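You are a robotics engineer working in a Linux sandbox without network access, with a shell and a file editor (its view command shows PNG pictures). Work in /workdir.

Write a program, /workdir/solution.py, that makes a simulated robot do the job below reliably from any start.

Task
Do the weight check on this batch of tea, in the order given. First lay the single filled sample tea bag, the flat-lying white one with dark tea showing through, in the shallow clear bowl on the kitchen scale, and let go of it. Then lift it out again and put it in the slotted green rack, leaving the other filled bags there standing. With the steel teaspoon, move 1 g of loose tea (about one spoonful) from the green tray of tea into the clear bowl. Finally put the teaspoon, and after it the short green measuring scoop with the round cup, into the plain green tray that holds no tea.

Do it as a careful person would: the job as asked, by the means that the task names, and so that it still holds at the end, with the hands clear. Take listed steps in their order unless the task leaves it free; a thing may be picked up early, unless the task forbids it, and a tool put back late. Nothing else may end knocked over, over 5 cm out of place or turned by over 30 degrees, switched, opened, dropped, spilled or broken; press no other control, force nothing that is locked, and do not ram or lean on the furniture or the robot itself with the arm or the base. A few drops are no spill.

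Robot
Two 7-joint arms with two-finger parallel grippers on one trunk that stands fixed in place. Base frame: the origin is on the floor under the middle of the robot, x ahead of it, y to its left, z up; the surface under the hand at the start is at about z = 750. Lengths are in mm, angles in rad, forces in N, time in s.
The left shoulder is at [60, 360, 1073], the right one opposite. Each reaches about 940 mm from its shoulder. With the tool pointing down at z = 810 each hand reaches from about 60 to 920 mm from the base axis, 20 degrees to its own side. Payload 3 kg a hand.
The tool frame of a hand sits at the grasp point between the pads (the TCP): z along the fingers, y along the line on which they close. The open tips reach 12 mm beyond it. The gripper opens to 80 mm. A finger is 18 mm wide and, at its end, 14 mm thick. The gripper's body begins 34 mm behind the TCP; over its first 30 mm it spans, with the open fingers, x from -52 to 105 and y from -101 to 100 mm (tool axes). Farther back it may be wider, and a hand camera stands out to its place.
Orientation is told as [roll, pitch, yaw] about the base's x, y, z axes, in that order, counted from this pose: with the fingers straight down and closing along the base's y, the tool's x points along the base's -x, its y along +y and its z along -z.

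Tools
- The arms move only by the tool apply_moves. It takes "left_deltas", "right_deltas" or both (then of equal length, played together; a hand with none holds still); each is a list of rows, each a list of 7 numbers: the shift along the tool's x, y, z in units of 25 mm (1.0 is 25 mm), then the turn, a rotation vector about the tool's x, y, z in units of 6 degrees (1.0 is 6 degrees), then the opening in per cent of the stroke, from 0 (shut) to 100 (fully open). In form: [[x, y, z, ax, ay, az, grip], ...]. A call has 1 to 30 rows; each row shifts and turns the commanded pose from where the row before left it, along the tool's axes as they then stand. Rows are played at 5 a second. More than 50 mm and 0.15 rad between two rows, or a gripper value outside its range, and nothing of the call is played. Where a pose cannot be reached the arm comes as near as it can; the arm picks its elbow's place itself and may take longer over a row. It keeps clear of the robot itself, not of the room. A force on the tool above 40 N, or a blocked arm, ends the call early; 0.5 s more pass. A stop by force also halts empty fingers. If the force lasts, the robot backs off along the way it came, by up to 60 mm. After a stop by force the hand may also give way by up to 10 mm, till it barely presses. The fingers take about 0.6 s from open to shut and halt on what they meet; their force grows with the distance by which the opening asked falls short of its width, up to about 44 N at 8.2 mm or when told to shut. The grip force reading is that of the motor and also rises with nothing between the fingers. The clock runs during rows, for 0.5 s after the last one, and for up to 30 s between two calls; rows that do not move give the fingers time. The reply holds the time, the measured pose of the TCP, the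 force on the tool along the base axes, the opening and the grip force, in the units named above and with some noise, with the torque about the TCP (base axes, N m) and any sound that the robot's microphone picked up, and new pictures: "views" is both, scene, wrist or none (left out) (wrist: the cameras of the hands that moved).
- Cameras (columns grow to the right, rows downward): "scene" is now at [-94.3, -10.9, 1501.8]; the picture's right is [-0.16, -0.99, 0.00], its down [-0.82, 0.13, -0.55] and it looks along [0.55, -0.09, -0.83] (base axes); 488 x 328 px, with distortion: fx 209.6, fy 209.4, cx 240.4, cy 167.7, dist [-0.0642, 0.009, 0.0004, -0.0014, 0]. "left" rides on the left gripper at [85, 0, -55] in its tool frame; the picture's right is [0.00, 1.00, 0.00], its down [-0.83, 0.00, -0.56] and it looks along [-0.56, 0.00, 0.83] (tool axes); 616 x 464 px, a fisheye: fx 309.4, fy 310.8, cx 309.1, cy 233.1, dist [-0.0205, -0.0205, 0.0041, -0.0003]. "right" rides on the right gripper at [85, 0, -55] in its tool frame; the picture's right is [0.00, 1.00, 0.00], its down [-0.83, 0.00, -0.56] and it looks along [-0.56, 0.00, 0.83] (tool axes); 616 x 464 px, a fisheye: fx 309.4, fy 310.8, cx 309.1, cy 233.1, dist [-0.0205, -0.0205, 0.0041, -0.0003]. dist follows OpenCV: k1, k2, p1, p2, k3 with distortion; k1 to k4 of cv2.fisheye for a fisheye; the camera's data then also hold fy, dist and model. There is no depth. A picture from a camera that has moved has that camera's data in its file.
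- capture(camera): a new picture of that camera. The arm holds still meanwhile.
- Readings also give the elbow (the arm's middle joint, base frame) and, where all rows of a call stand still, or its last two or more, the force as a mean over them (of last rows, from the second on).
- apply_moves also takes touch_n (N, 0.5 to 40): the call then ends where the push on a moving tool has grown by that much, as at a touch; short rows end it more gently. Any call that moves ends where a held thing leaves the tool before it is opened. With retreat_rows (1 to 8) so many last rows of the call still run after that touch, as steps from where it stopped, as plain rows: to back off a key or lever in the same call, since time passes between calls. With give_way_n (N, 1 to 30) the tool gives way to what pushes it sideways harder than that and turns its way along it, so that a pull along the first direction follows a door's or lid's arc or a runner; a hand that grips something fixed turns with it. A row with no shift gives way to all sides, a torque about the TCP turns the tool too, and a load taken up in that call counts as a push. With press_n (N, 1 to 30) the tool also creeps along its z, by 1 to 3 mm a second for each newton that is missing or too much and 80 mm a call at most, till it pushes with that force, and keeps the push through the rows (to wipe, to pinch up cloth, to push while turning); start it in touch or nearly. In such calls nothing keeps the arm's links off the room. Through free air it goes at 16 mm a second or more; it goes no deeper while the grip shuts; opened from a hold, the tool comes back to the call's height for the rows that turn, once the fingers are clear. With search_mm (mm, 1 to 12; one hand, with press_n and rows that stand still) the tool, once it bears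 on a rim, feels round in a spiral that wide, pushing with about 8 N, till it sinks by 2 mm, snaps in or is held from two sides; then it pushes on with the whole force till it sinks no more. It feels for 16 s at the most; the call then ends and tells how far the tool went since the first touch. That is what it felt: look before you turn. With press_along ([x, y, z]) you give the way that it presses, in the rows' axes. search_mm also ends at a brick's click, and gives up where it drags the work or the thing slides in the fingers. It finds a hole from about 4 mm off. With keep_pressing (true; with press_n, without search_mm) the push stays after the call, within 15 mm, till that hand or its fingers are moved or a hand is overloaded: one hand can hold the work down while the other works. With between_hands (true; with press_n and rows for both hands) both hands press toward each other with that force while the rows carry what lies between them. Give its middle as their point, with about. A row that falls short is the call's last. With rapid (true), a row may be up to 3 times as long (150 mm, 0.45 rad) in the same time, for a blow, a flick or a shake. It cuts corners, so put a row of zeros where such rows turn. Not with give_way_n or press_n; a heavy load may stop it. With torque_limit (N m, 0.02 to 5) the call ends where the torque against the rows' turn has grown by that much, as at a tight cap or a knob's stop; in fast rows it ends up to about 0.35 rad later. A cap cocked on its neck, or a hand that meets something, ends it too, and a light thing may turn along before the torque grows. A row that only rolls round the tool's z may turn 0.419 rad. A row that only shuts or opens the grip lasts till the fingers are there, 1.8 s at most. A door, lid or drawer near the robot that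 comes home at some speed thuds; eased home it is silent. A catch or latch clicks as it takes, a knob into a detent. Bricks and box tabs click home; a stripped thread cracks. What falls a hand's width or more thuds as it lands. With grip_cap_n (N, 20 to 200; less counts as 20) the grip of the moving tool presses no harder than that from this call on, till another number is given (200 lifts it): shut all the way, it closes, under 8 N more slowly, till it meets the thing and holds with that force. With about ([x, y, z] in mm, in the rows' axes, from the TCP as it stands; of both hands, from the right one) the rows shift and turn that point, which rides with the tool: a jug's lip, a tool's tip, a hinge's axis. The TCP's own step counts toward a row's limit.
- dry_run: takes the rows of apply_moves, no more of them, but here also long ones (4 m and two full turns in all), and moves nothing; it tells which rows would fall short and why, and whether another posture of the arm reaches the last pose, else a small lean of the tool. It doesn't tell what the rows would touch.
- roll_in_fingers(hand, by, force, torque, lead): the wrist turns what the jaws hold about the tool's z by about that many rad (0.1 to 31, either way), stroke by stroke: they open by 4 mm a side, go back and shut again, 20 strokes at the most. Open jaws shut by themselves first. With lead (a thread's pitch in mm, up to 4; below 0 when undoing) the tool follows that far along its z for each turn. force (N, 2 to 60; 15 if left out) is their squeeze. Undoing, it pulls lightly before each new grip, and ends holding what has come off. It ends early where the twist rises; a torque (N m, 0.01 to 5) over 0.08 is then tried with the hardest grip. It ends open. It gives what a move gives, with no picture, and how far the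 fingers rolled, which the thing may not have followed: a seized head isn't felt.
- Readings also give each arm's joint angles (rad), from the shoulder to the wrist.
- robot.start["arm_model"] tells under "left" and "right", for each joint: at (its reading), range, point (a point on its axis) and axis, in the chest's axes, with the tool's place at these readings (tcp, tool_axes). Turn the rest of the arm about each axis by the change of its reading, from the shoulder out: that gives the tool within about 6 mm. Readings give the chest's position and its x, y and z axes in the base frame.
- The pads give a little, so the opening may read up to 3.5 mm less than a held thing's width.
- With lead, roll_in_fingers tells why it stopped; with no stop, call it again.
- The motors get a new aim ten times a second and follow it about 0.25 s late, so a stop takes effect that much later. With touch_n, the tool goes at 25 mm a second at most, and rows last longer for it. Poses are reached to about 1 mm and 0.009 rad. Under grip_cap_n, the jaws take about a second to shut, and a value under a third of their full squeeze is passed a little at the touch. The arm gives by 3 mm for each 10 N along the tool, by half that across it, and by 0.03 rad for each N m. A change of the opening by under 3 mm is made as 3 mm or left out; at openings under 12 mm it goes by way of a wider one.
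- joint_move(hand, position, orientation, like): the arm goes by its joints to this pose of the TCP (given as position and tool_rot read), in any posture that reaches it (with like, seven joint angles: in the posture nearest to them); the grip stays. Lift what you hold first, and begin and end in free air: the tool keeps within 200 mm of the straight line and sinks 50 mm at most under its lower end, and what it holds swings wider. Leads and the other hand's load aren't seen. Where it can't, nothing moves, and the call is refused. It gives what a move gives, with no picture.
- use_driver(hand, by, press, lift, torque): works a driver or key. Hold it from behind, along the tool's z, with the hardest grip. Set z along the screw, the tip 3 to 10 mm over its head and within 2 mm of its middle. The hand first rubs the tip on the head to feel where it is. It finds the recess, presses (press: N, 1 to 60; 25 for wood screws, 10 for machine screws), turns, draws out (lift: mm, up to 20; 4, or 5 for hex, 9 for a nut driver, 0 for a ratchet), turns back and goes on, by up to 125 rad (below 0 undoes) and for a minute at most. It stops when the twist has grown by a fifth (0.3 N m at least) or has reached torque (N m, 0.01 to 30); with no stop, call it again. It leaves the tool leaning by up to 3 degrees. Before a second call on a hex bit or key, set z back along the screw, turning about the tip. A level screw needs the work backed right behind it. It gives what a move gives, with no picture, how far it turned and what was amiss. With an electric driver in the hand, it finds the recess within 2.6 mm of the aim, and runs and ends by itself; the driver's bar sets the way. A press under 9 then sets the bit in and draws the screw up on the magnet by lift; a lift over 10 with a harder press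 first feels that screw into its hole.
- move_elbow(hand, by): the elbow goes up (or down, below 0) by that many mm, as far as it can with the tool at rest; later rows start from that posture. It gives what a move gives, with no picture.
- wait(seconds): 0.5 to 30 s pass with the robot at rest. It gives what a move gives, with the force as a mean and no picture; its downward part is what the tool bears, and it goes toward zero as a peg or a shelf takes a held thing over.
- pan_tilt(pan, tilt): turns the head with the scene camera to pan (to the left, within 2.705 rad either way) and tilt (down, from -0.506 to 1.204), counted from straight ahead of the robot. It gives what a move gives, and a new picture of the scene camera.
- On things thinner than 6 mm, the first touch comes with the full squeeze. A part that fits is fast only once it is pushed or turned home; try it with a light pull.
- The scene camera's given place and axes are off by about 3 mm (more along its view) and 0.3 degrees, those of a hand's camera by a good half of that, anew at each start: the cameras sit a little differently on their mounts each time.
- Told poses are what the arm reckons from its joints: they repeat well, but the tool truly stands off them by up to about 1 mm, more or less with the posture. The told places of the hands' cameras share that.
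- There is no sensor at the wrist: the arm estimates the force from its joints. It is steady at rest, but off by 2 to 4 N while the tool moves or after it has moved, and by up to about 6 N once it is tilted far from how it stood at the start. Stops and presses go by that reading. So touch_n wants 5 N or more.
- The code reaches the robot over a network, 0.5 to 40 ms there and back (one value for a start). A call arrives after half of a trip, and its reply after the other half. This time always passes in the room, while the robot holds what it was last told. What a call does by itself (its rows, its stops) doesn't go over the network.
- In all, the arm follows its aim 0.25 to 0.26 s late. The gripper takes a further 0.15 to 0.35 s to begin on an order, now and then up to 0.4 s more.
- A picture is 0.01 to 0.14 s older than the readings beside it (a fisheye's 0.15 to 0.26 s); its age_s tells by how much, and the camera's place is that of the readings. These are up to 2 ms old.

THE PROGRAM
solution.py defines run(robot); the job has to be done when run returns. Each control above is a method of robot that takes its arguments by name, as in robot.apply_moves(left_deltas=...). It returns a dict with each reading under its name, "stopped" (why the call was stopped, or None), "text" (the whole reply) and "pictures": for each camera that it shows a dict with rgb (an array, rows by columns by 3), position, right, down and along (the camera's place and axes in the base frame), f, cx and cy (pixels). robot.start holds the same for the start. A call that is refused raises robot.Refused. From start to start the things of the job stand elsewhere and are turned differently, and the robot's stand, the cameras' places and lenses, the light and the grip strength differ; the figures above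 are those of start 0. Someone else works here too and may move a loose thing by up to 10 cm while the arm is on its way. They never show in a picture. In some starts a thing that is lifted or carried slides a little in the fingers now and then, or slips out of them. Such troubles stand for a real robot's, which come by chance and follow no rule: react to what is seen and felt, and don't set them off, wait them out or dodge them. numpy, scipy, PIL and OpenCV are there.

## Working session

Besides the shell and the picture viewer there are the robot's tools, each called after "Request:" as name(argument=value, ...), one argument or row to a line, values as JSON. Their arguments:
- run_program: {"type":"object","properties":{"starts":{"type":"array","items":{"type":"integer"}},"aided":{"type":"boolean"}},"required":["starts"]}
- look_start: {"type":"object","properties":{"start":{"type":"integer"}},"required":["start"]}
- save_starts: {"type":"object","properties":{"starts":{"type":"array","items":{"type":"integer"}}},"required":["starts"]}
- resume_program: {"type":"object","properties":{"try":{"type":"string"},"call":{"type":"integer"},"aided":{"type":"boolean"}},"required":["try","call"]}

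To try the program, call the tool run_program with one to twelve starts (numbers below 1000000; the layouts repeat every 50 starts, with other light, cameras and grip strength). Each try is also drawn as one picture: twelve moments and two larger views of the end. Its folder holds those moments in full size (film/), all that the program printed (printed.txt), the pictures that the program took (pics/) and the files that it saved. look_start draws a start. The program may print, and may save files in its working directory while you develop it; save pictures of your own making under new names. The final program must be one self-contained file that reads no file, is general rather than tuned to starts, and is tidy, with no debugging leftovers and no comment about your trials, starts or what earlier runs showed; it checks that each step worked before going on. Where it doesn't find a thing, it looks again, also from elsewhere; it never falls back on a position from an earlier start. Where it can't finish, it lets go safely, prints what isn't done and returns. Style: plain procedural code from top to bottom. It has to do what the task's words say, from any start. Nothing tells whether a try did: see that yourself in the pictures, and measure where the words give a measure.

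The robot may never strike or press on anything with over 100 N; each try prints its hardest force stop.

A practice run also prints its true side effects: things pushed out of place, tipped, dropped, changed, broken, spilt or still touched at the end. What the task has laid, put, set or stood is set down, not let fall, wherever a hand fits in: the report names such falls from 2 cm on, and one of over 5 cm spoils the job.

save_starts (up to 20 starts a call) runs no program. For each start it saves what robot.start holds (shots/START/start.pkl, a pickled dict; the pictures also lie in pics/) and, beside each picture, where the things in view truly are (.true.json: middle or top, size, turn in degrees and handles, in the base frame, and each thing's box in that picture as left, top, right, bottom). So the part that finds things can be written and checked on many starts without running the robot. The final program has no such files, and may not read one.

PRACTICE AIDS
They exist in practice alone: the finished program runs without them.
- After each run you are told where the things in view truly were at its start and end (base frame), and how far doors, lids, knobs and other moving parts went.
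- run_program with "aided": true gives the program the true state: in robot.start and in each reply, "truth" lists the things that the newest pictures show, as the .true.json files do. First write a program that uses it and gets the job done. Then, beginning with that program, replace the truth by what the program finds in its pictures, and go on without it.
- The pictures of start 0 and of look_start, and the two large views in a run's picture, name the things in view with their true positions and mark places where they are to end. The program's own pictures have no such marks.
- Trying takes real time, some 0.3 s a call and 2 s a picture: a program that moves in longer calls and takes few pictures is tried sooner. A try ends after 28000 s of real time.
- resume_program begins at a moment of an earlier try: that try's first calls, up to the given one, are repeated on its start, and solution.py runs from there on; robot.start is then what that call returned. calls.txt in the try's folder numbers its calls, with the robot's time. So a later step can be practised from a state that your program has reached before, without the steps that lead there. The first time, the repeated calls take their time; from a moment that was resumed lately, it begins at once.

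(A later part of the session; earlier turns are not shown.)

```bash
cd /workdir && cat src/b_vision.py src/c_motion.py src/d_find.py
```

```text
# ---------------------------------------------------------------- seeing

def project(picture, points):
    """Columns and rows at which a hand's fisheye camera shows these points."""
    seen = (points - picture['position']) @ np.array([picture['right'], picture['down'], picture['along']]).T
    radius = np.hypot(seen[..., 0], seen[..., 1]) + 1e-9
    angle = np.minimum(np.arctan2(radius, seen[..., 2]), 1.5)
    scale = angle * np.polyval([*picture['dist'][3::-1], 1.0], angle ** 2) / radius
    return picture['f'] * scale * seen[..., 0] + picture['cx'], picture['fy'] * scale * seen[..., 1] + picture['cy']


def sample(picture, image, points):
    """Values of an image from this picture at points of the base frame."""
    columns, rows = (np.atleast_2d(values).astype(np.float32) for values in project(picture, points))
    values = cv2.remap(image, columns, rows, cv2.INTER_LINEAR)
    return values if points.ndim == 3 else values[0]


def colour_maps(picture, opening):
    """For each colour a map that is +1 where it shows, -1 where it doesn't, and 0 where the hand hides the view."""
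    rgb = cv2.GaussianBlur(picture['rgb'].astype(np.float32), (0, 0), 0.6) + 4
    red, blue = np.log(rgb[..., 0] / rgb[..., 1]), np.log(rgb[..., 2] / rgb[..., 1])
    light = rgb.max(axis=2)
    neutral = ramp(np.abs(red), 0.25, 0.1) * ramp(np.abs(blue), 0.3, 0.15)
    maps = {
        'red': ramp(red, 0.15, 0.35) * ramp(blue, 0.2, 0.1) * ramp(blue, -0.4, -0.25),
        'pink': ramp(red, 0.12, 0.3) * ramp(blue, 0.06, 0.16),
        'green': ramp(red, -0.03, -0.17) * ramp(blue, -0.45, -0.65) * ramp(light, 45, 70),
        'greenish': ramp(red, 0.0, -0.1) * ramp(light, 55, 85),
        'pale': ramp(red, 0.05, -0.08) * ramp(blue, -0.12, -0.25) * ramp(blue, -0.8, -0.6),
        'white': neutral * ramp(light, 95, 135),
        'grey': neutral * ramp(light, 65, 95),
        'steel': ramp(red, 0.42, 0.2) * (0.6 + 0.4 * ramp(light, 70, 110)) * ramp(red, -0.3, -0.15),
        'dark': ramp(light, 105, 70),
        'dim': ramp(np.abs(red), 0.3, 0.15) * 3 * np.log(230 / np.clip(light, 90, 230)),
    }
    rows, columns = np.indices(light.shape)
    across, down = (columns - picture['cx']) / picture['f'], (rows - picture['cy']) / picture['fy']
    fingers = (down > 0.24) & (np.abs(across) > np.arctan(opening / 220) - 0.04)
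    free = (np.hypot(across, down) < 1.05) & (down < 0.5) & ~fingers
    return {name: ((2 * image - 1) * free).astype(np.float32) for name, image in maps.items()}


def likeness(picture, kind, pose):
    """How well the picture shows this kind of thing at this pose: 1 at the best, 0 for a blank."""
    return sum(weights @ sample(picture, picture['maps'][colour], placed(pose, points))
               for colour, points, weights in SHAPES[kind][0])


def sharpen(picture, kind, pose):
    """The best pose close to a rough one, and its likeness."""
    def shifted(step):
        return pose + [step[0], step[1], 0, step[2] * (SHAPES[kind][1] > 1)]
    best = minimize(lambda step: -likeness(picture, kind, shifted(step)), np.zeros(3), method='Nelder-Mead',
                    options={'initial_simplex': np.vstack([np.zeros(3), np.diag([2.5, 2.5, 2.0])]) - 0.5,
                             'xatol': 0.1, 'fatol': 1e-4})
    return shifted(best.x), -best.fun


def search(picture, kind, middle, reach, supports):
    """Best pose within reach of the middle for a thing on the table or in one of the supports, and its likeness."""
    cell = 2.5
    parts, period = SHAPES[kind]
    border = int(max(np.linalg.norm(points[:, :2], axis=1).max() for _, points, _ in parts) / cell) + 2
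    steps = cell * np.arange(-int(reach / cell) - border, int(reach / cell) + border + 1)
    floor = lattice(middle[0] + steps, middle[1] + steps, [0]).reshape(len(steps), len(steps), 3)
    floor[..., 2] = ground(supports, floor)
    plans = [cv2.GaussianBlur(sample(picture, picture['maps'][colour], floor + UP * points[:, 2].mean()), (0, 0), 0.6)
             for colour, points, _ in parts]
    floor = floor[border:-border, border:-border]
    found = []
    for yaw in range(0, period, 4):
        total = 0
        for plan, (_, points, weights) in zip(plans, parts):
            kernel = np.zeros((2 * border + 1, 2 * border + 1), np.float32)
            cells = np.rint(points @ turn(yaw).T / cell).astype(int) + border
            np.add.at(kernel, (cells[:, 0], cells[:, 1]), weights)
            total = total + cv2.filter2D(plan, -1, kernel)[border:-border, border:-border]
        total = np.where(floor[..., 2] < TABLE + 50, total, -1)
        at = np.unravel_index(np.argmax(total), total.shape)
        found.append((total[at], np.array([*floor[at], wrap(yaw, period) if period > 1 else 0])))
    found.sort(key=lambda entry: -entry[0])
    return max((sharpen(picture, kind, pose) for _, pose in found[:4]), key=lambda entry: entry[1])


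# ---------------------------------------------------------------- moving

def hand_pose(job, side='right'):
    roll, lean, yaw = np.degrees(job.reply[side + '_tool_rot'])
    hand = np.array([*job.reply[side + '_position'], yaw, lean, roll])
    return unwound(hand) if side == 'right' else hand


def raised(hand, by):
    return hand + [0, 0, by, 0, 0, 0]


def rows_along(start, goals, opening, step, twist):
    rows = []
    for goal in goals:
        change = np.asarray(goal, float) - start
        count = int(max(np.linalg.norm(change[:3]) / step, np.linalg.norm(change[3:]) / twist)) + 1
        poses = np.linspace(start, goal, count + 1)
        for before, after in zip(poses, poses[1:]):
            frame = axes(*before[3:])
            spin = Rotation.from_matrix(frame.T @ axes(*after[3:])).as_rotvec(degrees=True)
            rows.append([*((after - before)[:3] @ frame / 25), *(spin / 6), opening / 0.8])
        start = poses[-1]
    return [[float(value) for value in row] for row in rows]


def move(job, goals, opening=None, step=35, twist=7, rest=0, side='right', **options):
    """Move the hand through these poses and rest there for some rows. Returns why it stopped early, if it did."""
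    if opening is not None:
        job.opening[side] = opening
    rows = rows_along(hand_pose(job, side), goals, job.opening[side], step, twist)
    rows += [[0.0] * 6 + [job.opening[side] / 0.8]] * rest
    for first in range(0, len(rows), 30):
        job.reply = job.robot.apply_moves(**{side + '_deltas': rows[first:first + 30]}, **options)
        if job.reply['stopped']:
            return job.reply['stopped']
    return None


def move_freely(job, goals, side='right', **options):
    """A move that should meet nothing and arrive."""
    stopped = move(job, goals, side=side, **options)
    if stopped:
        raise Mishap(stopped)
    if goals and np.abs(hand_pose(job, side) - goals[-1]).max() > 8:
        raise Mishap('the hand did not get there')


def travel(job, goal, load=(), **options):
    """Go up, across and down to a pose, keeping the hand and the points of its load clear of everything."""
    start, goal = hand_pose(job), unwound(goal)
    body = np.vstack([HAND, finger_points(job.reply['right_opening']), *load])
    way = np.linspace(start, goal, 24)
    lacks = [22 - headroom(job.things, carried(hand, body), 12) for hand in way]
    if max(lacks) <= 0:
        return move_freely(job, [goal], **options)
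    height = max(hand[2] + lack for hand, lack in zip(way, lacks))
    move_freely(job, [raised(start, max(height - start[2], 0)), raised(goal, max(height - goal[2], 0)), goal], **options)


def reachable(job, goal):
    rows = rows_along(hand_pose(job), [raised(goal, 80), goal], job.opening['right'], 150, 30)
    return 'fall short' not in job.robot.dry_run(right_deltas=rows)['text']


def cheapest(job, options):
    """Of (cost, hand pose, ...) options, the one with the least cost that the arm can take."""
    for option in sorted(options, key=lambda option: option[0])[:25]:
        if reachable(job, option[1]):
            return option
    return None


def shifted_camera(picture, shift):
    return {**picture, 'position': picture['position'] + shift @ [picture['right'], picture['down'], picture['along']]}


def look(job):
    """A picture from the right hand, once it has come to rest."""
    move(job, [], rest=1)
    picture = job.robot.capture(camera='right')['pictures']['right']
    picture['maps'] = colour_maps(picture, job.reply['right_opening'])
    return shifted_camera(picture, job.camera_shift)


# ---------------------------------------------------------------- finding the things

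CONTAINERS = ('tea tray', 'plain tray', 'rack', 'basket', 'bowl')
LOOSE = ('bag', 'spoon', 'scoop')
LEAST_LIKENESS = {'tea tray': 0.55, 'plain tray': 0.6, 'rack': 0.7, 'basket': 0.33, 'bowl': 0.6,
                  'bag': 0.68, 'bag in bowl': 0.45, 'spoon': 0.6, 'scoop': 0.75}
VIEW_HEIGHT = {'tea tray': 320, 'plain tray': 320, 'rack': 280, 'basket': 340, 'bowl': 250,
               'bag': 200, 'spoon': 200, 'scoop': 190}
OVERVIEWS = np.array([[560, -380, 1030, 0, 20, 0], [690, -350, 1030, 0, 10, 0], [690, -30, 1030, 0, 8, 0],
                      [560, -50, 1030, 0, 20, 0], [500, 130, 1030, 0, 12, 0]], float)
OTHER_OVERVIEWS = np.array([[480, 60, 960, 0, 15, 0], [620, 60, 990, 0, 0, 0], [660, -160, 980, 0, 10, 0],
                            [480, -180, 960, 0, 15, 0], [640, -450, 990, 0, 10, 0], [480, -450, 960, 0, 15, 0]], float)


def spot(job, picture, kind, middle, reach):
    """Pose of a thing in a picture, and by how much its likeness is above the least that counts."""
    supports = without(job.things, *LOOSE) if kind in LOOSE else {}
    pose, score = search(picture, kind, middle, reach, supports)
    found = [(pose, score - LEAST_LIKENESS[kind])]
    if kind == 'bag' and 'bowl' in supports and np.linalg.norm(supports['bowl'][:2] - middle[:2]) < reach:
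        pose, score = search(picture, 'bag in bowl', supports['bowl'], 18, supports)
        found.append((pose, score - LEAST_LIKENESS['bag in bowl']))
    return max(found, key=lambda entry: entry[1])


def survey(job, kinds):
    """Look over the table for these things, from a second round of places if any of them doesn't show."""
    for overviews in (OVERVIEWS, OTHER_OVERVIEWS):
        pictures = []
        for hand in overviews:
            travel(job, hand)
            pictures.append(look(job))
        missing = []
        for kind in kinds:
            pose, surplus = max((spot(job, picture, kind, picture['position'] + [40, 0, 0], 260) for picture in pictures),
                                key=lambda entry: entry[1])
            if surplus > 0:
                job.things[kind] = pose
            else:
                missing.append(kind)
        kinds = missing
        if not kinds:
            return
    raise Mishap('the ' + ' and the '.join(kinds) + ' cannot be found')


def hand_with_camera_at(place, yaw, lean):
    return np.array([*(place - axes(yaw, lean) @ CAMERA), yaw, lean, 0])


def viewpoint(pose, height):
    """A pose within reach from which the camera sees a thing from as straight above as it can."""
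    for lean in range(15, -30, -5):
        hand = hand_with_camera_at(pose[:3] + [-height * np.tan(np.radians(22 - lean)), 0, height], 0, lean)
        if within_reach(hand):
            break
    return hand


def locate(job, kind):
    """Measure a thing from close above. If it isn't where it was, search the table for it."""
    for _ in range(4):
        if kind not in job.things:
            survey(job, [kind])
        before = job.things[kind]
        travel(job, viewpoint(before, VIEW_HEIGHT[kind]), opening=80)
        picture = look(job)
        pose, surplus = spot(job, picture, kind, before, 130)
        if surplus <= 0:
            del job.things[kind]
            continue
        job.things[kind] = pose
        if np.linalg.norm(pose[:2] - before[:2]) < 45:
            return picture
    raise Mishap(f'the {kind} cannot be made out')


def follow(job, picture, kind):
    """Check on a container in passing. Returns whether it has been moved."""
    before = job.things[kind]
    pose, score = search(picture, kind, before, 110, {})
    moved = score > max(likeness(picture, kind, before) + 0.25, 0.45) and np.linalg.norm(pose[:2] - before[:2]) > 10
    if moved:
        job.things[kind] = pose
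    return moved


def calibrate_camera(job):
    """Find how the camera sits on its mount: seen from two sides, the bowl has to show at one and the same place."""
    bowl = job.things['bowl']
    pictures = []
    for yaw in (-90, 90):
        travel(job, hand_with_camera_at(bowl[:3] + UP * 235, yaw, 22))
        pictures.append(look(job))

    def misfit(guess):
        pose = bowl + [*guess[3:], 0, 0]
        return -sum(likeness(shifted_camera(picture, guess[:3]), 'bowl', pose) for picture in pictures) / 2

    best = minimize(misfit, np.zeros(5), method='Powell', bounds=[(-12, 12)] * 5, options={'xtol': 0.05, 'ftol': 1e-5})
    if -best.fun > LEAST_LIKENESS['bowl']:
        job.camera_shift = job.camera_shift + best.x[:3]
        job.things['bowl'] = bowl + [*best.x[3:], 0, 0]


def lies_in(job, kind, place):
    x, y, _ = (job.things[kind][:3] - job.things[place][:3]) @ turn(job.things[place][3])
    middle, length, width, _, _ = BOXES[place][2]
    return abs(x - middle) < length and abs(y) < width and job.things[kind][2] < TABLE + 46
```

```bash
cd /workdir && cat src/e_handle.py src/f_steps.py
```

```text
# ---------------------------------------------------------------- picking up and setting down

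def grips(offsets, spins, leans, rolls, opening, cap):
    """Ways to hold a thing, the better ones first in each list. Offset and spin are the hand's, in the thing's axes."""
    return [SimpleNamespace(offset=np.array(offset, float), spin=spin, lean=lean, roll=roll, opening=opening, cap=cap,
                            cost=2 * offsets.index(offset) + 0.25 * abs(lean - leans[0]) + 0.8 * abs(roll))
            for offset, spin, lean, roll in itertools.product(offsets, spins, leans, rolls)]


BAG_PINCHES = [(10, 0, 17), (0, 0, 17), (22, 0, 17), (30, 0, 17), (30, 8, 17), (30, -8, 17)]
BAG_GRIPS = grips(BAG_PINCHES, range(0, 360, 15), (0, -10, 10), (0,), 42, 20)
BAG_GRIPS_FOR_RACK = grips(BAG_PINCHES, (90, -90), (-10, 0, -15), (0,), 42, 20)
SPOON_GRIP = grips([(-15, 0, 16)], (180,), (20,), (0,), 30, 200)
SPOON_NECK_GRIPS = [grip for roll, height in ((0, 14), (10, 17), (15, 18), (20, 19.5))
                    for grip in grips([(11, 0, height)], (0, 180), (0, -10, 10), {roll, -roll}, 20, 200)]
SCOOP_GRIPS = grips([(0, 0, 27)], [*range(-45, 46, 15), *range(135, 226, 15)], (0, -10, 10, -20, 20),
                    (0, 5, -5, 10, -10, 15, -15), 68, 20)

# The openings that show that a thing is held, and the points of it that would touch down first.
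HELD_OPENING = {'bag': (0.7, 12), 'spoon': (2, 12), 'scoop': (40, 56)}
UNDERSIDE = {
    'bag': lattice([-5, 20], [-8, 8], [-3]),
    'spoon': np.vstack([SPOON_OUTLINE - [0, 0, 2], [[35, 0, 3], [45, 0, 0], [55, 0, 0.5], [63, 0, 2]]]),
    'scoop': np.vstack([SCOOP_OUTLINE[::3] - [0, 0, 2], arc(14, 0)[::3]]),
}


def hand_for(pose, grip):
    return unwound([*placed(pose, grip.offset), pose[3] + grip.spin, grip.lean, grip.roll])


def in_tool(grip, points):
    return (np.asarray(points, float) - grip.offset) @ axes(grip.spin, grip.lean, grip.roll)


def awkwardness(things, hand):
    """Cost of a pose for being close to other things, and for the stretch of the arm and the twist of its wrist."""
    closeness = min(max(0, 18 - headroom(things, carried(hand, HAND), 14)), 30)
    twist = abs(hand[3] - easy_yaw(hand))
    return closeness / 2 + max(0, stretch(hand) - 695) / 2 + twist / 60 + max(0, twist - 140) / 3


def choose_grip(job, kind, choices):
    others = without(job.things, kind)
    hands = [(hand_for(job.things[kind], grip), grip) for grip in choices]
    best = cheapest(job, [(grip.cost + awkwardness(others, hand), hand, grip)
                          for hand, grip in hands if fits(others, hand, grip.opening)])
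    return best and best[2]


def holding(job):
    return job.held is not None and HELD_OPENING[job.held][0] < job.reply['right_opening'] < HELD_OPENING[job.held][1]


def check_hold(job):
    if not holding(job):
        raise Mishap(f'the {job.held} is not in the fingers')


def approach(job, kind, choices):
    """Bring the open fingers over a thing, following it if it has been moved. Returns the grip."""
    for _ in range(5):
        grip = choose_grip(job, kind, choices)
        if not grip:
            raise Mishap(f'there is no room to take the {kind}')
        before = job.things[kind]
        travel(job, raised(hand_for(before, grip), 55), opening=grip.opening)
        pose, surplus = spot(job, look(job), kind, before, 120)
        if surplus <= -0.1:
            locate(job, kind)
            continue
        job.things[kind] = pose
        if np.linalg.norm(pose[:2] - before[:2]) < 6 and abs(wrap(pose[3] - before[3])) < 8:
            return grip
    raise Mishap(f'the {kind} does not stay in place')


def pick_up(job, kind, choices):
    grip = approach(job, kind, choices)
    hand = hand_for(job.things[kind], grip)
    hand[3] = hand_pose(job)[3] + wrap(hand[3] - hand_pose(job)[3])
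    move_freely(job, [raised(hand, 36)])
    deeper = {'bag': 0, 'spoon': 2, 'scoop': 0}[kind]
    touched = move(job, [raised(hand, 8)], step=5, touch_n=8) or move(job, [raised(hand, -deeper)], step=2, touch_n=6)
    if hand_pose(job)[2] > hand[2] + 6:
        raise Mishap(f'the fingers met something above the {kind}')
    if touched and kind != 'bag':
        move(job, [raised(hand_pose(job), 1.5)])
    move(job, [], opening=0, rest=1, grip_cap_n=grip.cap)
    move(job, [], rest=3)
    job.held, job.grip, job.source = kind, grip, hand_pose(job)
    job.load = in_tool(grip, UNDERSIDE[kind])
    del job.things[kind]
    check_hold(job)
    move_freely(job, [raised(hand_pose(job), 30)], step=12)
    check_hold(job)


def carry(job, goal, **options):
    travel(job, goal, [job.load], **options)
    check_hold(job)


def pose_of_held(job, hand):
    """Where the held thing will lie if it is let go at this pose of the hand."""
    middle = carried(hand, in_tool(job.grip, [0, 0, 0]))
    return np.array([*middle[:2], ground(without(job.things, *LOOSE), middle), wrap(hand[3] - job.grip.spin)])


def choose_drop(job, place, spots, spins, leans, rolls):
    """The pose that sets the held thing down most nearly flat at one of these spots of a container."""
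    container, middle, options = job.things[place], in_tool(job.grip, [0, 0, 0]), []
    for (rank, spot_in_place), spin, lean, roll in itertools.product(enumerate(spots), spins, leans, rolls):
        target = placed(container, [*spot_in_place, 0])
        hand = unwound([*target, container[3] + spin, lean, roll])
        hand[:2] += (target - carried(hand, middle))[:2]
        hand[2] += 1 - headroom(job.things, carried(hand, job.load), 2)
        fall = max(0, -slack(job.things, hand, release_opening(job)))
        hand[2] += fall
        if fall < 12 and within_reach(hand):
            options.append((3 * carried(hand, middle)[2] + rank + abs(roll) / 3 + awkwardness(job.things, hand), hand))
    best = cheapest(job, options)
    if not best:
        raise Mishap(f'there is no room for the {job.held} in the {place}')
    return best[1]


def release_opening(job):
    return {'bag': 32, 'spoon': 18, 'scoop': 59}[job.held]


def set_down(job, hand):
    """Lower the held thing from above this pose, let go of it and draw back."""
    carry(job, raised(hand, 14))
    stopped = move(job, [hand], step=2.5, touch_n=6)
    if holding(job) and hand_pose(job)[2] > hand[2] + 11:
        raise Mishap(stopped)
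    job.things[job.held] = pose_of_held(job, hand_pose(job))
    move(job, [], opening=release_opening(job), rest=3)
    job.held = None
    move_freely(job, [raised(hand_pose(job), 45)], step=12)


def put_in(job, place, spots, spins, leans, rolls=(0,)):
    """Set the held thing down in a container, and see that it lies there."""
    kind = job.held
    for _ in range(3):
        hand = choose_drop(job, place, spots, spins, leans, rolls)
        carry(job, raised(hand, 70))
        if not follow(job, look(job), place):
            break
    set_down(job, hand)
    locate(job, kind)
    if not lies_in(job, kind, place):
        raise Mishap(f'the {kind} is not in the {place}')


def recover(job):
    """After a mishap: note where a lost thing will have fallen, and get the hand clear."""
    move(job, [], rest=2)
    if job.held and not holding(job):
        job.things[job.held] = pose_of_held(job, hand_pose(job))
        job.held = None
        move(job, [], opening=job.grip.opening, rest=3)
    if hand_pose(job)[2] < TABLE + 120:
        move(job, [raised(hand_pose(job), 40)], step=15)


# ---------------------------------------------------------------- the tea bag

def lay_bag_in_bowl(job):
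    if not job.held:
        locate(job, 'bag')
        if lies_in(job, 'bag', 'bowl'):
            return
        pick_up(job, 'bag', BAG_GRIPS)
    put_in(job, 'bowl', [(0, 0)], job.grip.spin + np.arange(-90, -14, 15), (job.grip.lean,))


def put_bag_in_rack(job):
    """The bag is laid crosswise on the strip of floor in front of the standing bags."""
    if not job.held:
        locate(job, 'rack')
        locate(job, 'bag')
        if lies_in(job, 'bag', 'rack'):
            return
        pick_up(job, 'bag', BAG_GRIPS_FOR_RACK)
    put_in(job, 'rack', [(0, -45), (0, -57), (0, -20)], (0,), (-10, -14, -18), (0, 5, 10))


# ---------------------------------------------------------------- the teaspoon

SPOON_TIP = np.array([70.0, 0.0, 10.5])


def shift_spoon(job, picture):
    """Take the spoon by its neck and lay it where the hand has room for the proper grip."""
    table = cv2.morphologyEx(picture['maps']['red'], cv2.MORPH_CLOSE, np.ones((55, 55)))
    pick_up(job, 'spoon', SPOON_NECK_GRIPS)
    start, footprint = pose_of_held(job, job.source), trace(oblong(150, 44, 0), 8)[0]
    steps = [np.array([x, y, 0, yaw]) for x, y, yaw in lattice(range(-120, 121, 15), range(-150, 151, 30), range(-90, 91, 15))]
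    for step in sorted(steps, key=lambda step: np.hypot(step[0], step[1]) + 0.4 * abs(step[3])):
        pose = np.array([*(start + step)[:2], TABLE, start[3] + step[3]])
        points, hand, working = placed(pose, footprint), hand_for(pose, job.grip), hand_for(pose, SPOON_GRIP[0])
        if (sample(picture, table, points).min() > 0 and ground(job.things, points, 6).max() == TABLE
                and fits(job.things, hand, 20) and abs(hand[3] - job.source[3]) < 100
                and fits(job.things, working, 44) and headroom(job.things, carried(working, HAND), 18) > 3
                and abs(working[3] - easy_yaw(working)) < 160):
            return set_down(job, hand)
    raise Mishap('there is no free place for the spoon')


def take_spoon(job):
    """Pick the spoon up by its handle, with the camera over its bowl."""
    picture = locate(job, 'spoon')
    if not choose_grip(job, 'spoon', SPOON_GRIP):
        shift_spoon(job, picture)
        locate(job, 'spoon')
    pick_up(job, 'spoon', SPOON_GRIP)
    job.tip, job.droop = in_tool(job.grip, SPOON_TIP), 0.0


def spoon_hand(job, tip, yaw, tilt):
    """The hand's pose that has the spoon's tip at this place, the spoon pointing along yaw and tilted tip down."""
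    angles = [yaw + 180, job.grip.lean + job.droop - tilt, 0]
    return unwound([*(tip - axes(*angles) @ job.tip), *angles])


def measure_spoon(job):
    """See over the bare table how far the empty spoon has slid and drooped in the fingers."""
    tray = job.things['tea tray']
    _, rim, weights = edge('red', SPOON_OUTLINE[np.r_[-11:0, 0:10]], 1, (0.5, 1.2, 2), (0.5, 1.2, 2))

    def slipped(slip, points):
        slide, droop, aside = slip
        pivot = job.grip.offset - [0, 0, 8]
        return in_tool(job.grip, (points + [slide, aside, 0] - pivot) @ turn(0, droop).T + pivot)

    for aside in (0, 70, -50):
        carry(job, spoon_hand(job, placed(tray, [-190, aside, 85]), tray[3], 0))
        picture, hand = look(job), hand_pose(job)

        def misfit(slip):
            return weights @ sample(picture, picture['maps']['red'], carried(hand, slipped(slip, rim)))

        rough = min(lattice(range(-24, 25, 2), range(-12, 37, 4), [-1, 1]), key=misfit)
        best = minimize(misfit, rough, method='Nelder-Mead',
                        options={'initial_simplex': rough + np.vstack([np.zeros(3), np.diag([1, 2, 1])]), 'xatol': 0.1})
        if best.fun < -0.6:
            job.tip, job.droop = slipped(best.x, SPOON_TIP), best.x[1]
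            job.load = slipped(best.x, UNDERSIDE['spoon'])
            return best.x
    return None


def hold_spoon(job):
    """Have the spoon sit well in the fingers; lay it down and take it anew if it doesn't."""
    for _ in range(3):
        if job.held and job.grip is not SPOON_GRIP[0]:
            set_down(job, job.source)
        if not job.held:
            take_spoon(job)
        slip = measure_spoon(job)
        if slip is not None and abs(slip[0]) < 16 and abs(slip[1]) < 16:
            return
        hand = job.source + [0, 0, 0, 0, job.droop, 0]
        set_down(job, raised(hand, max(0, 1 - headroom(job.things, carried(hand, job.load), 0))))
    raise Mishap('the spoon does not sit well in the fingers')


# ---------------------------------------------------------------- the loose tea

# The leaves fall in small clumps. One covers about 25 square mm and weighs about 0.093 g.
CLUMP_AREA = 25.5
CLUMP_GRAMS = 0.093
WANTED_GRAMS = 1.0
CARRY_HEIGHT = 112


def weigh_by_eye(job):
    """Grams of tea in the bowl, from the area that the leaves cover. The spoon stays over the tea tray meanwhile."""
    tray, bowl = job.things['tea tray'], job.things['bowl']
    x, y, _ = (bowl[:3] - tray[:3]) @ turn(tray[3])
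    carry(job, spoon_hand(job, placed(tray, [np.clip(x + 25, -80, 80), np.sign(y) * 50, CARRY_HEIGHT]), tray[3], -4), step=22)
    picture = look(job)
    follow(job, picture, 'bowl')
    bowl, _ = sharpen(picture, 'bowl', job.things['bowl'])
    steps = np.arange(-76, 76.1, 0.5)
    points = lattice(steps, steps, [0]).reshape(len(steps), len(steps), 3)
    radius = np.hypot(points[..., 0], points[..., 1])
    points[..., 2] = np.interp(radius, [45, 60, 70, 79], [37, 44, 55, 70])
    light = sample(picture, picture['rgb'].mean(axis=2).astype(np.float32), points + bowl[:3])
    blank = cv2.medianBlur(cv2.morphologyEx(light, cv2.MORPH_CLOSE, np.ones((45, 45))).astype(np.uint8), 21) + 1.0
    darkness = ramp(light / blank, 0.85, 0.4) * (radius < 72)
    _, blobs = cv2.connectedComponents((darkness > 0.1).astype(np.uint8))
    areas = np.bincount(blobs.ravel(), darkness.ravel())[1:] / 4
    return CLUMP_GRAMS * sum(max(1, round(area / CLUMP_AREA)) for area in areas if area > 9)


def dig(job, lane, reach):
    """Push the spoon from the middle of the tray into the far heap, this far, and lift it out level."""
    tray = job.things['tea tray']

    def at(along, height, tilt):
        return spoon_hand(job, placed(tray, [along, lane, height]), tray[3], tilt)

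    carry(job, at(33, CARRY_HEIGHT, 0))
    move_freely(job, [at(33, 60, 20)])
    move_freely(job, [at(33, 24, 20)], step=12)
    move_freely(job, [at(reach, 23.5, 12), at(reach + 3, 55, 0), at(reach, CARRY_HEIGHT, -4)], step=8, twist=3)
    check_hold(job)


def pour(job, place, spot_in_place, yaw, tilt, height):
    """Tilt the spoon this far with its tip low over a spot of a container, and level it again."""
    def at(tip_height, tip_tilt):
        return spoon_hand(job, placed(job.things[place], [*spot_in_place, tip_height]), yaw, tip_tilt)

    carry(job, at(CARRY_HEIGHT - 10, -4), step=22)
    move_freely(job, [at(height + 6, 18), at(height, tilt)], step=15, twist=5, rest=3)
    move_freely(job, [at(height + 6, 18), at(CARRY_HEIGHT - 10, -4)], step=20)
    check_hold(job)


def empty_spoon(job):
    """Tip what is left on the spoon back into the tea tray."""
    tray = job.things['tea tray']
    for yaw, along in itertools.product(range(0, -181, -30), (-40, -70)):
        hand = spoon_hand(job, placed(tray, [along, 0, 56]), tray[3] + yaw, 66)
        if fits(job.things, hand, 6) and reachable(job, hand):
            return pour(job, 'tea tray', (along, 0), tray[3] + yaw, 66, 56)
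    raise Mishap('the spoon cannot be tipped over the tea tray')


def dose_tea(job):
    """Spoon tea into the bowl, a little more steeply each time, till the bowl holds the wanted weight."""
    if not job.held:
        locate(job, 'tea tray')
        locate(job, 'plain tray')
    hold_spoon(job)
    enough = WANTED_GRAMS - CLUMP_GRAMS
    grams = weigh_by_eye(job)
    while grams < enough:
        if job.digs == 9:
            raise Mishap('the spoon brings up too little tea')
        lane = (0, -30, 30)[job.digs % 3]
        dig(job, lane, (82 if grams < WANTED_GRAMS / 2 else 72) - (4 if lane else 0) + 9 * (job.digs // 3))
        job.digs += 1
        tilt = 24
        for spot_in_bowl in itertools.cycle([(0, -15), (0, 15), (-20, 0), (15, 0)]):
            pour(job, 'bowl', spot_in_bowl, job.things['tea tray'][3], tilt, 56)
            grams = weigh_by_eye(job)
            if grams >= enough or tilt >= 58:
                break
            tilt += 8 if tilt < 32 or tilt >= 50 else 4 if grams < 0.4 * WANTED_GRAMS else 2.5
        empty_spoon(job)
        hold_spoon(job)
    print(f'tea in the bowl: about {grams:.2f} g')


# ---------------------------------------------------------------- tidying up

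def stow_spoon(job):
    if not job.held:
        locate(job, 'spoon')
        if lies_in(job, 'spoon', 'plain tray'):
            return
        hold_spoon(job)
    put_in(job, 'plain tray', [(x, -28) for x in range(30, -41, -10)], (180,), np.arange(-16, 21, 2) + job.droop)


def stow_scoop(job):
    if not job.held:
        locate(job, 'plain tray')
        locate(job, 'scoop')
        pick_up(job, 'scoop', SCOOP_GRIPS)
    put_in(job, 'plain tray', [(-86, 0), (-76, 0), (-66, 0)], [*range(-45, 46, 15), *range(135, 226, 15)],
           job.grip.lean + np.array([0, -5, 5, -10, 10]))


# ---------------------------------------------------------------- the job

def take_stock(job):
    move_freely(job, [[400, 480, 1080, 0, 0, 0]], side='left')
    survey(job, CONTAINERS + LOOSE)
    calibrate_camera(job)


def persist(job, step):
    """Try a step till it has worked, starting afresh from what is seen after each mishap."""
    for _ in range(6):
        try:
            step(job)
            return True
        except (Mishap, job.robot.Refused) as mishap:
            print(f'{step.__name__}: {mishap}')
            recover(job)
    return False


def finish(job):
    """Put back whatever is still held, and take the hand away."""
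    try:
        if job.held:
            set_down(job, job.source)
        travel(job, [450, -300, 1030, 0, 0, 0], opening=80)
    except (Mishap, job.robot.Refused) as mishap:
        print(f'finish: {mishap}')


def run(robot):
    job = SimpleNamespace(robot=robot, reply=robot.start, opening={'left': 80, 'right': 80}, camera_shift=np.zeros(3),
                          things={}, held=None, digs=0)
    steps = [(take_stock, 'find the things'),
             (lay_bag_in_bowl, 'lay the sample bag in the bowl'),
             (put_bag_in_rack, 'put the sample bag in the rack'),
             (dose_tea, 'spoon 1 g of tea into the bowl'),
             (stow_spoon, 'put the teaspoon in the plain tray'),
             (stow_scoop, 'put the scoop in the plain tray')]
    while steps and persist(job, steps[0][0]):
        steps.pop(0)
    finish(job)
    print('not done: ' + '; '.join(text for _, text in steps) if steps else 'done')
```

```bash
cd /workdir && cat dev/dbg.py && cat tools/build.sh && ls runs | tail
```

```text
# ---- debugging wrapper (dev only)
import pickle, sys, functools
np.set_printoptions(precision=1, suppress=True, linewidth=200)
DBG = SimpleNamespace(n=0, truth=None, job=None, log=open('log.txt', 'w', buffering=1), depth=0)
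NAME={'tea tray':'tea tray','plain tray':'bright green tray','rack':'slotted rack','basket':'pink basket','bowl':'weighing bowl','bag':'sample tea bag','spoon':'teaspoon','scoop':'measuring scoop'}
def log(*a):
    t = DBG.job.reply['t'] if DBG.job else 0
    print('%6.1f' % t, ' ' * DBG.depth, *a, file=DBG.log)
def truepose(k):
    for t in DBG.truth or []:
        if t['name']==NAME[k]:
            c=np.array([*t['centre'],t.get('yaw',0)],float)
            if k in('tea tray','plain tray','rack','basket','bowl'): c[3]+=90
            if k=='bag': c[3]-=90
            if k=='rack': c[0]-=163
            if k=='scoop': c[:3]=placed(c,[-11.7,0,0])
            return c, t.get('tilt')
def look(job):
    DBG.job = job
    move(job, [], rest=1)
    r = job.robot.capture(camera='right'); picture = r['pictures']['right']
    DBG.n += 1; DBG.truth = r.get('truth')
    f = sys._getframe(1)
    picture = shifted_camera(picture, job.camera_shift)
    d = dict(picture); d['truth'] = DBG.truth; d['last'] = {k: v for k, v in job.reply.items() if k not in ('pictures', 'truth')}; d['side'] = 'right'
    d['things'] = dict(job.things); d['hand'] = hand_pose(job); d['shift'] = job.camera_shift
    pickle.dump(d, open(f'p{DBG.n:03d}_{f.f_code.co_name}.pkl', 'wb'))
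    picture['maps'] = colour_maps(picture, job.reply['right_opening'])
    return picture
def fmt(v):
    if isinstance(v, SimpleNamespace): return 'job' if hasattr(v, 'robot') else 'grip(%s spin %s lean %s roll %s)' % (v.offset, v.spin, v.lean, v.roll)
    if isinstance(v, dict): return 'pic'
    if isinstance(v, (list, range)) and len(v) > 4 or isinstance(v, np.ndarray) and v.size > 6: return '..'
    if isinstance(v, float): return '%.2f' % v
    if isinstance(v, tuple): return '(' + ' '.join(fmt(x) for x in v) + ')'
    return str(v)
def traced(name, after=None):
    fn = globals()[name]
    @functools.wraps(fn)
    def w(job, *a, **k):
        DBG.job = job; DBG.depth += 1
        try: r = fn(job, *a, **k)
        except Exception as e:
            DBG.depth -= 1; log(name, *map(fmt, a), '!!', repr(e)[:200]); raise
        DBG.depth -= 1
        extra = after(job, r, *a) if after else ''
        if extra is not None: log(name, *map(fmt, a), '->', fmt(r), extra)
        return r
    globals()[name] = w
def _spot(job, r, pic, kind, middle, reach):
    if reach > 200: return None
    t = truepose(kind)
    if not t: return 'p%d' % DBG.n
    e = r[0] - t[0]; e[3] = wrap(e[3]); return 'p%d err %s tilt %s' % (DBG.n, e[[0, 1, 3]], t[1])
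def _state(job, r, *a): return 'hand %s open %.1f f %.0f elbow %s' % (hand_pose(job), job.reply['right_opening'], job.reply['right_finger_force'], np.array(job.reply['right_elbow']).round())
def _meas(job, r, *a):
    t = truepose('spoon'); h = hand_pose(job)
    if not t or r is None: return 'p%d' % DBG.n
    pivot = job.grip.offset - [0, 0, 8]
    mine = in_tool(job.grip, (np.array([r[0], r[2], 7]) - pivot) @ turn(0, r[1]).T + pivot)
    return 'p%d true-mine %s truetilt %s mytilt %.1f open %.1f' % (DBG.n, (t[0][:3] - h[:3]) @ axes(*h[3:]) - mine, t[1], 20 + r[1] - h[4], job.reply['right_opening'])
def _move(job, r, goals, *a):
    return None if not r else 'hand %s F %s open %.1f' % (hand_pose(job), job.reply['right_force'], job.reply['right_opening'])
traced('spot', _spot); traced('move', _move); traced('follow', lambda j, r, *a: 'p%d' % DBG.n if r else None)
traced('survey', lambda j, r, *a: str({k: v.round().tolist() for k, v in j.things.items()}))
traced('calibrate_camera', lambda j, r: 'shift %s bowl err %s' % (j.camera_shift, truepose('bowl') and (j.things['bowl'] - truepose('bowl')[0])[:2]))
for n in ('pick_up', 'set_down', 'recover', 'approach'): traced(n, _state)
traced('measure_spoon', _meas); traced('weigh_by_eye', lambda j, r: 'clumps %.0f p%d' % (r / CLUMP_GRAMS, DBG.n))
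for n in ('choose_grip', 'choose_drop', 'dig', 'pour', 'shift_spoon', 'persist'): traced(n)
#!/bin/bash
# build.sh [dbg] [extra files]
cd /workdir; cat src/[a-f]_*.py > solution.py
if [ "$1" = dbg ]; then shift; cat dev/dbg.py "$@" >> solution.py; fi
python3 -m py_compile solution.py && wc -l solution.py
010_start3
010_start5
010_start7
010_start8
011_start2
011_start3
012_start0
012_start1
012_start15
012_start7
```

```bash
cd /workdir && cut -c1-220 runs/012_start15/log.txt | head -80
```

```text
  15.5   survey (tea tray plain tray rack basket bowl bag spoon scoop) -> None {'tea tray': [752.0, -181.0, 750.0, 2.0], 'plain tray': [739.0, -15.0, 750.0, 3.0], 'rack': [589.0, 209.0, 750.0, -0.0], 'basket': [698.0, -5
  50.3   calibrate_camera -> None shift [1.3 0.4 1.7] bowl err [-0.4 -0.7]
  50.3  persist <function take_stock at 0x7fb06a910fe0> -> True 
  54.4   spot pic bag [ 539.3   15.3  750.  -180.5] 130 -> ([539.5  16.4 750.  179.1] 0.33) p8 err [-0.5 -0.6 -0.9] tilt 93
  54.4     choose_grip bag .. -> grip([30.  0. 17.] spin 210 lean -10 roll 0) 
  58.5     spot pic bag [539.5  16.4 750.  179.1] 120 -> ([539.2  17.6 750.  178.8] 0.28) p9 err [-0.8  0.6 -1.2] tilt 93
  58.5    approach bag .. -> grip([30.  0. 17.] spin 210 lean -10 roll 0) hand [509.3  16.  822.3  29.2  -9.9  -0.3] open 42.0 f 0 elbow [ 243. -240. 1316.]
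  67.5   pick_up bag .. -> None hand [510.1  18.3 795.8  28.8  -9.9  -0.3] open 1.8 f 24 elbow [ 254. -229. 1300.]
  67.5   choose_drop bowl [(0, 0)] [120 135 150 165 180 195] (-10) (0) -> [ 678.6 -394.7  816.4  120.   -10.     0. ] 
  78.7   set_down [ 678.6 -394.7  816.4  120.   -10.     0. ] -> None hand [ 677.9 -394.5  862.1  120.2   -9.7   -0.2] open 31.8 f 0 elbow [ 282. -459. 1291.]
  83.6   spot pic bag [ 678.9 -364.9  785.   -90.1] 130 -> ([ 681.1 -369.1  785.   -95.7] 0.29) p11 err [ 3.1 -3.1 -5.7] tilt None
  83.6  persist <function lay_bag_in_bowl at 0x7fb06a910720> -> True 
  88.9   spot pic rack [589.2 208.8 750.   -0.2] 130 -> ([590.9 212.4 750.    0.2] 0.20) p12 err [ 2.9 -2.6  0.2] tilt 0
  94.1   spot pic bag [ 681.1 -369.1  785.   -95.7] 130 -> ([ 679.7 -368.4  785.   -92.6] 0.29) p13 err [ 1.7 -2.4 -2.6] tilt None
  94.1     choose_grip bag .. -> None 
  94.1    approach bag .. !! Mishap('there is no room to take the bag')
  94.1   pick_up bag .. !! Mishap('there is no room to take the bag')
  95.7   recover -> None hand [ 723.8 -368.9  909.2   -0.1   14.8    0.3] open 80.1 f 0 elbow [ 323. -376. 1266.]
 100.6   spot pic rack [590.9 212.4 750.    0.2] 130 -> ([590.7 216.  750.   -0.1] 0.19) p14 err [ 2.7  1.  -0.1] tilt 0
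 105.9   spot pic bag [ 679.7 -368.4  785.   -92.6] 130 -> ([ 680.  -369.3  785.   -94.9] 0.29) p15 err [ 2.  -3.3 -4.9] tilt None
 105.9     choose_grip bag .. -> None 
 105.9    approach bag .. !! Mishap('there is no room to take the bag')
 105.9   pick_up bag .. !! Mishap('there is no room to take the bag')
 107.4   recover -> None hand [ 722.3 -368.9  908.7    0.1   15.     0.2] open 80.1 f 0 elbow [ 322. -376. 1267.]
 112.5   spot pic rack [590.7 216.  750.   -0.1] 130 -> ([590.8 212.2 750.    0.1] 0.20) p16 err [ 2.8 -2.8  0.1] tilt 0
 117.8   spot pic bag [ 680.  -369.3  785.   -94.9] 130 -> ([ 680.7 -368.4  785.   -94.8] 0.29) p17 err [ 2.7 -2.4 -4.8] tilt None
 117.8     choose_grip bag .. -> None 
 117.8    approach bag .. !! Mishap('there is no room to take the bag')
 117.8   pick_up bag .. !! Mishap('there is no room to take the bag')
 119.4   recover -> None hand [ 723.5 -368.8  909.2    0.1   14.9    0.1] open 80.1 f 0 elbow [ 323. -378. 1266.]
 124.3   spot pic rack [590.8 212.2 750.    0.1] 130 -> ([590.7 215.9 750.   -0.2] 0.20) p18 err [ 2.7  0.9 -0.2] tilt 0
 129.6   spot pic bag [ 680.7 -368.4  785.   -94.8] 130 -> ([ 680.4 -369.2  785.   -93.6] 0.29) p19 err [ 2.4 -3.2 -3.6] tilt None
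 129.6     choose_grip bag .. -> None 
 129.6    approach bag .. !! Mishap('there is no room to take the bag')
 129.6   pick_up bag .. !! Mishap('there is no room to take the bag')
 131.1   recover -> None hand [ 720.7 -369.6  909.7   -0.2   14.9    0.3] open 80.1 f 0 elbow [ 321. -378. 1269.]
 137.6   spot pic rack [590.7 215.9 750.   -0.2] 130 -> ([590.8 212.7 750.    0.2] 0.20) p20 err [ 2.8 -2.3  0.2] tilt 0
 142.8   spot pic bag [ 680.4 -369.2  785.   -93.6] 130 -> ([ 680.8 -369.   785.   -95.1] 0.28) p21 err [ 2.8 -3.  -5.1] tilt None
 142.8     choose_grip bag .. -> None 
 142.8    approach bag .. !! Mishap('there is no room to take the bag')
 142.8   pick_up bag .. !! Mishap('there is no room to take the bag')
 144.3   recover -> None hand [ 722.4 -369.3  909.4   -0.2   14.9    0.3] open 80.1 f 0 elbow [ 322. -380. 1267.]
 150.8   spot pic rack [590.8 212.7 750.    0.2] 130 -> ([591.  212.1 750.    0. ] 0.19) p22 err [ 3.  -2.9  0. ] tilt 0
 156.1   spot pic bag [ 680.8 -369.   785.   -95.1] 130 -> ([ 680.7 -369.5  785.   -95.2] 0.29) p23 err [ 2.7 -3.5 -5.2] tilt None
 156.1     choose_grip bag .. -> None 
 156.1    approach bag .. !! Mishap('there is no room to take the bag')
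 156.1   pick_up bag .. !! Mishap('there is no room to take the bag')
 157.6   recover -> None hand [ 725.9 -368.5  908.6    0.2   14.8    0.1] open 80.1 f 0 elbow [ 324. -378. 1264.]
 157.6  persist <function put_bag_in_rack at 0x7fb06a9107c0> -> False 
```

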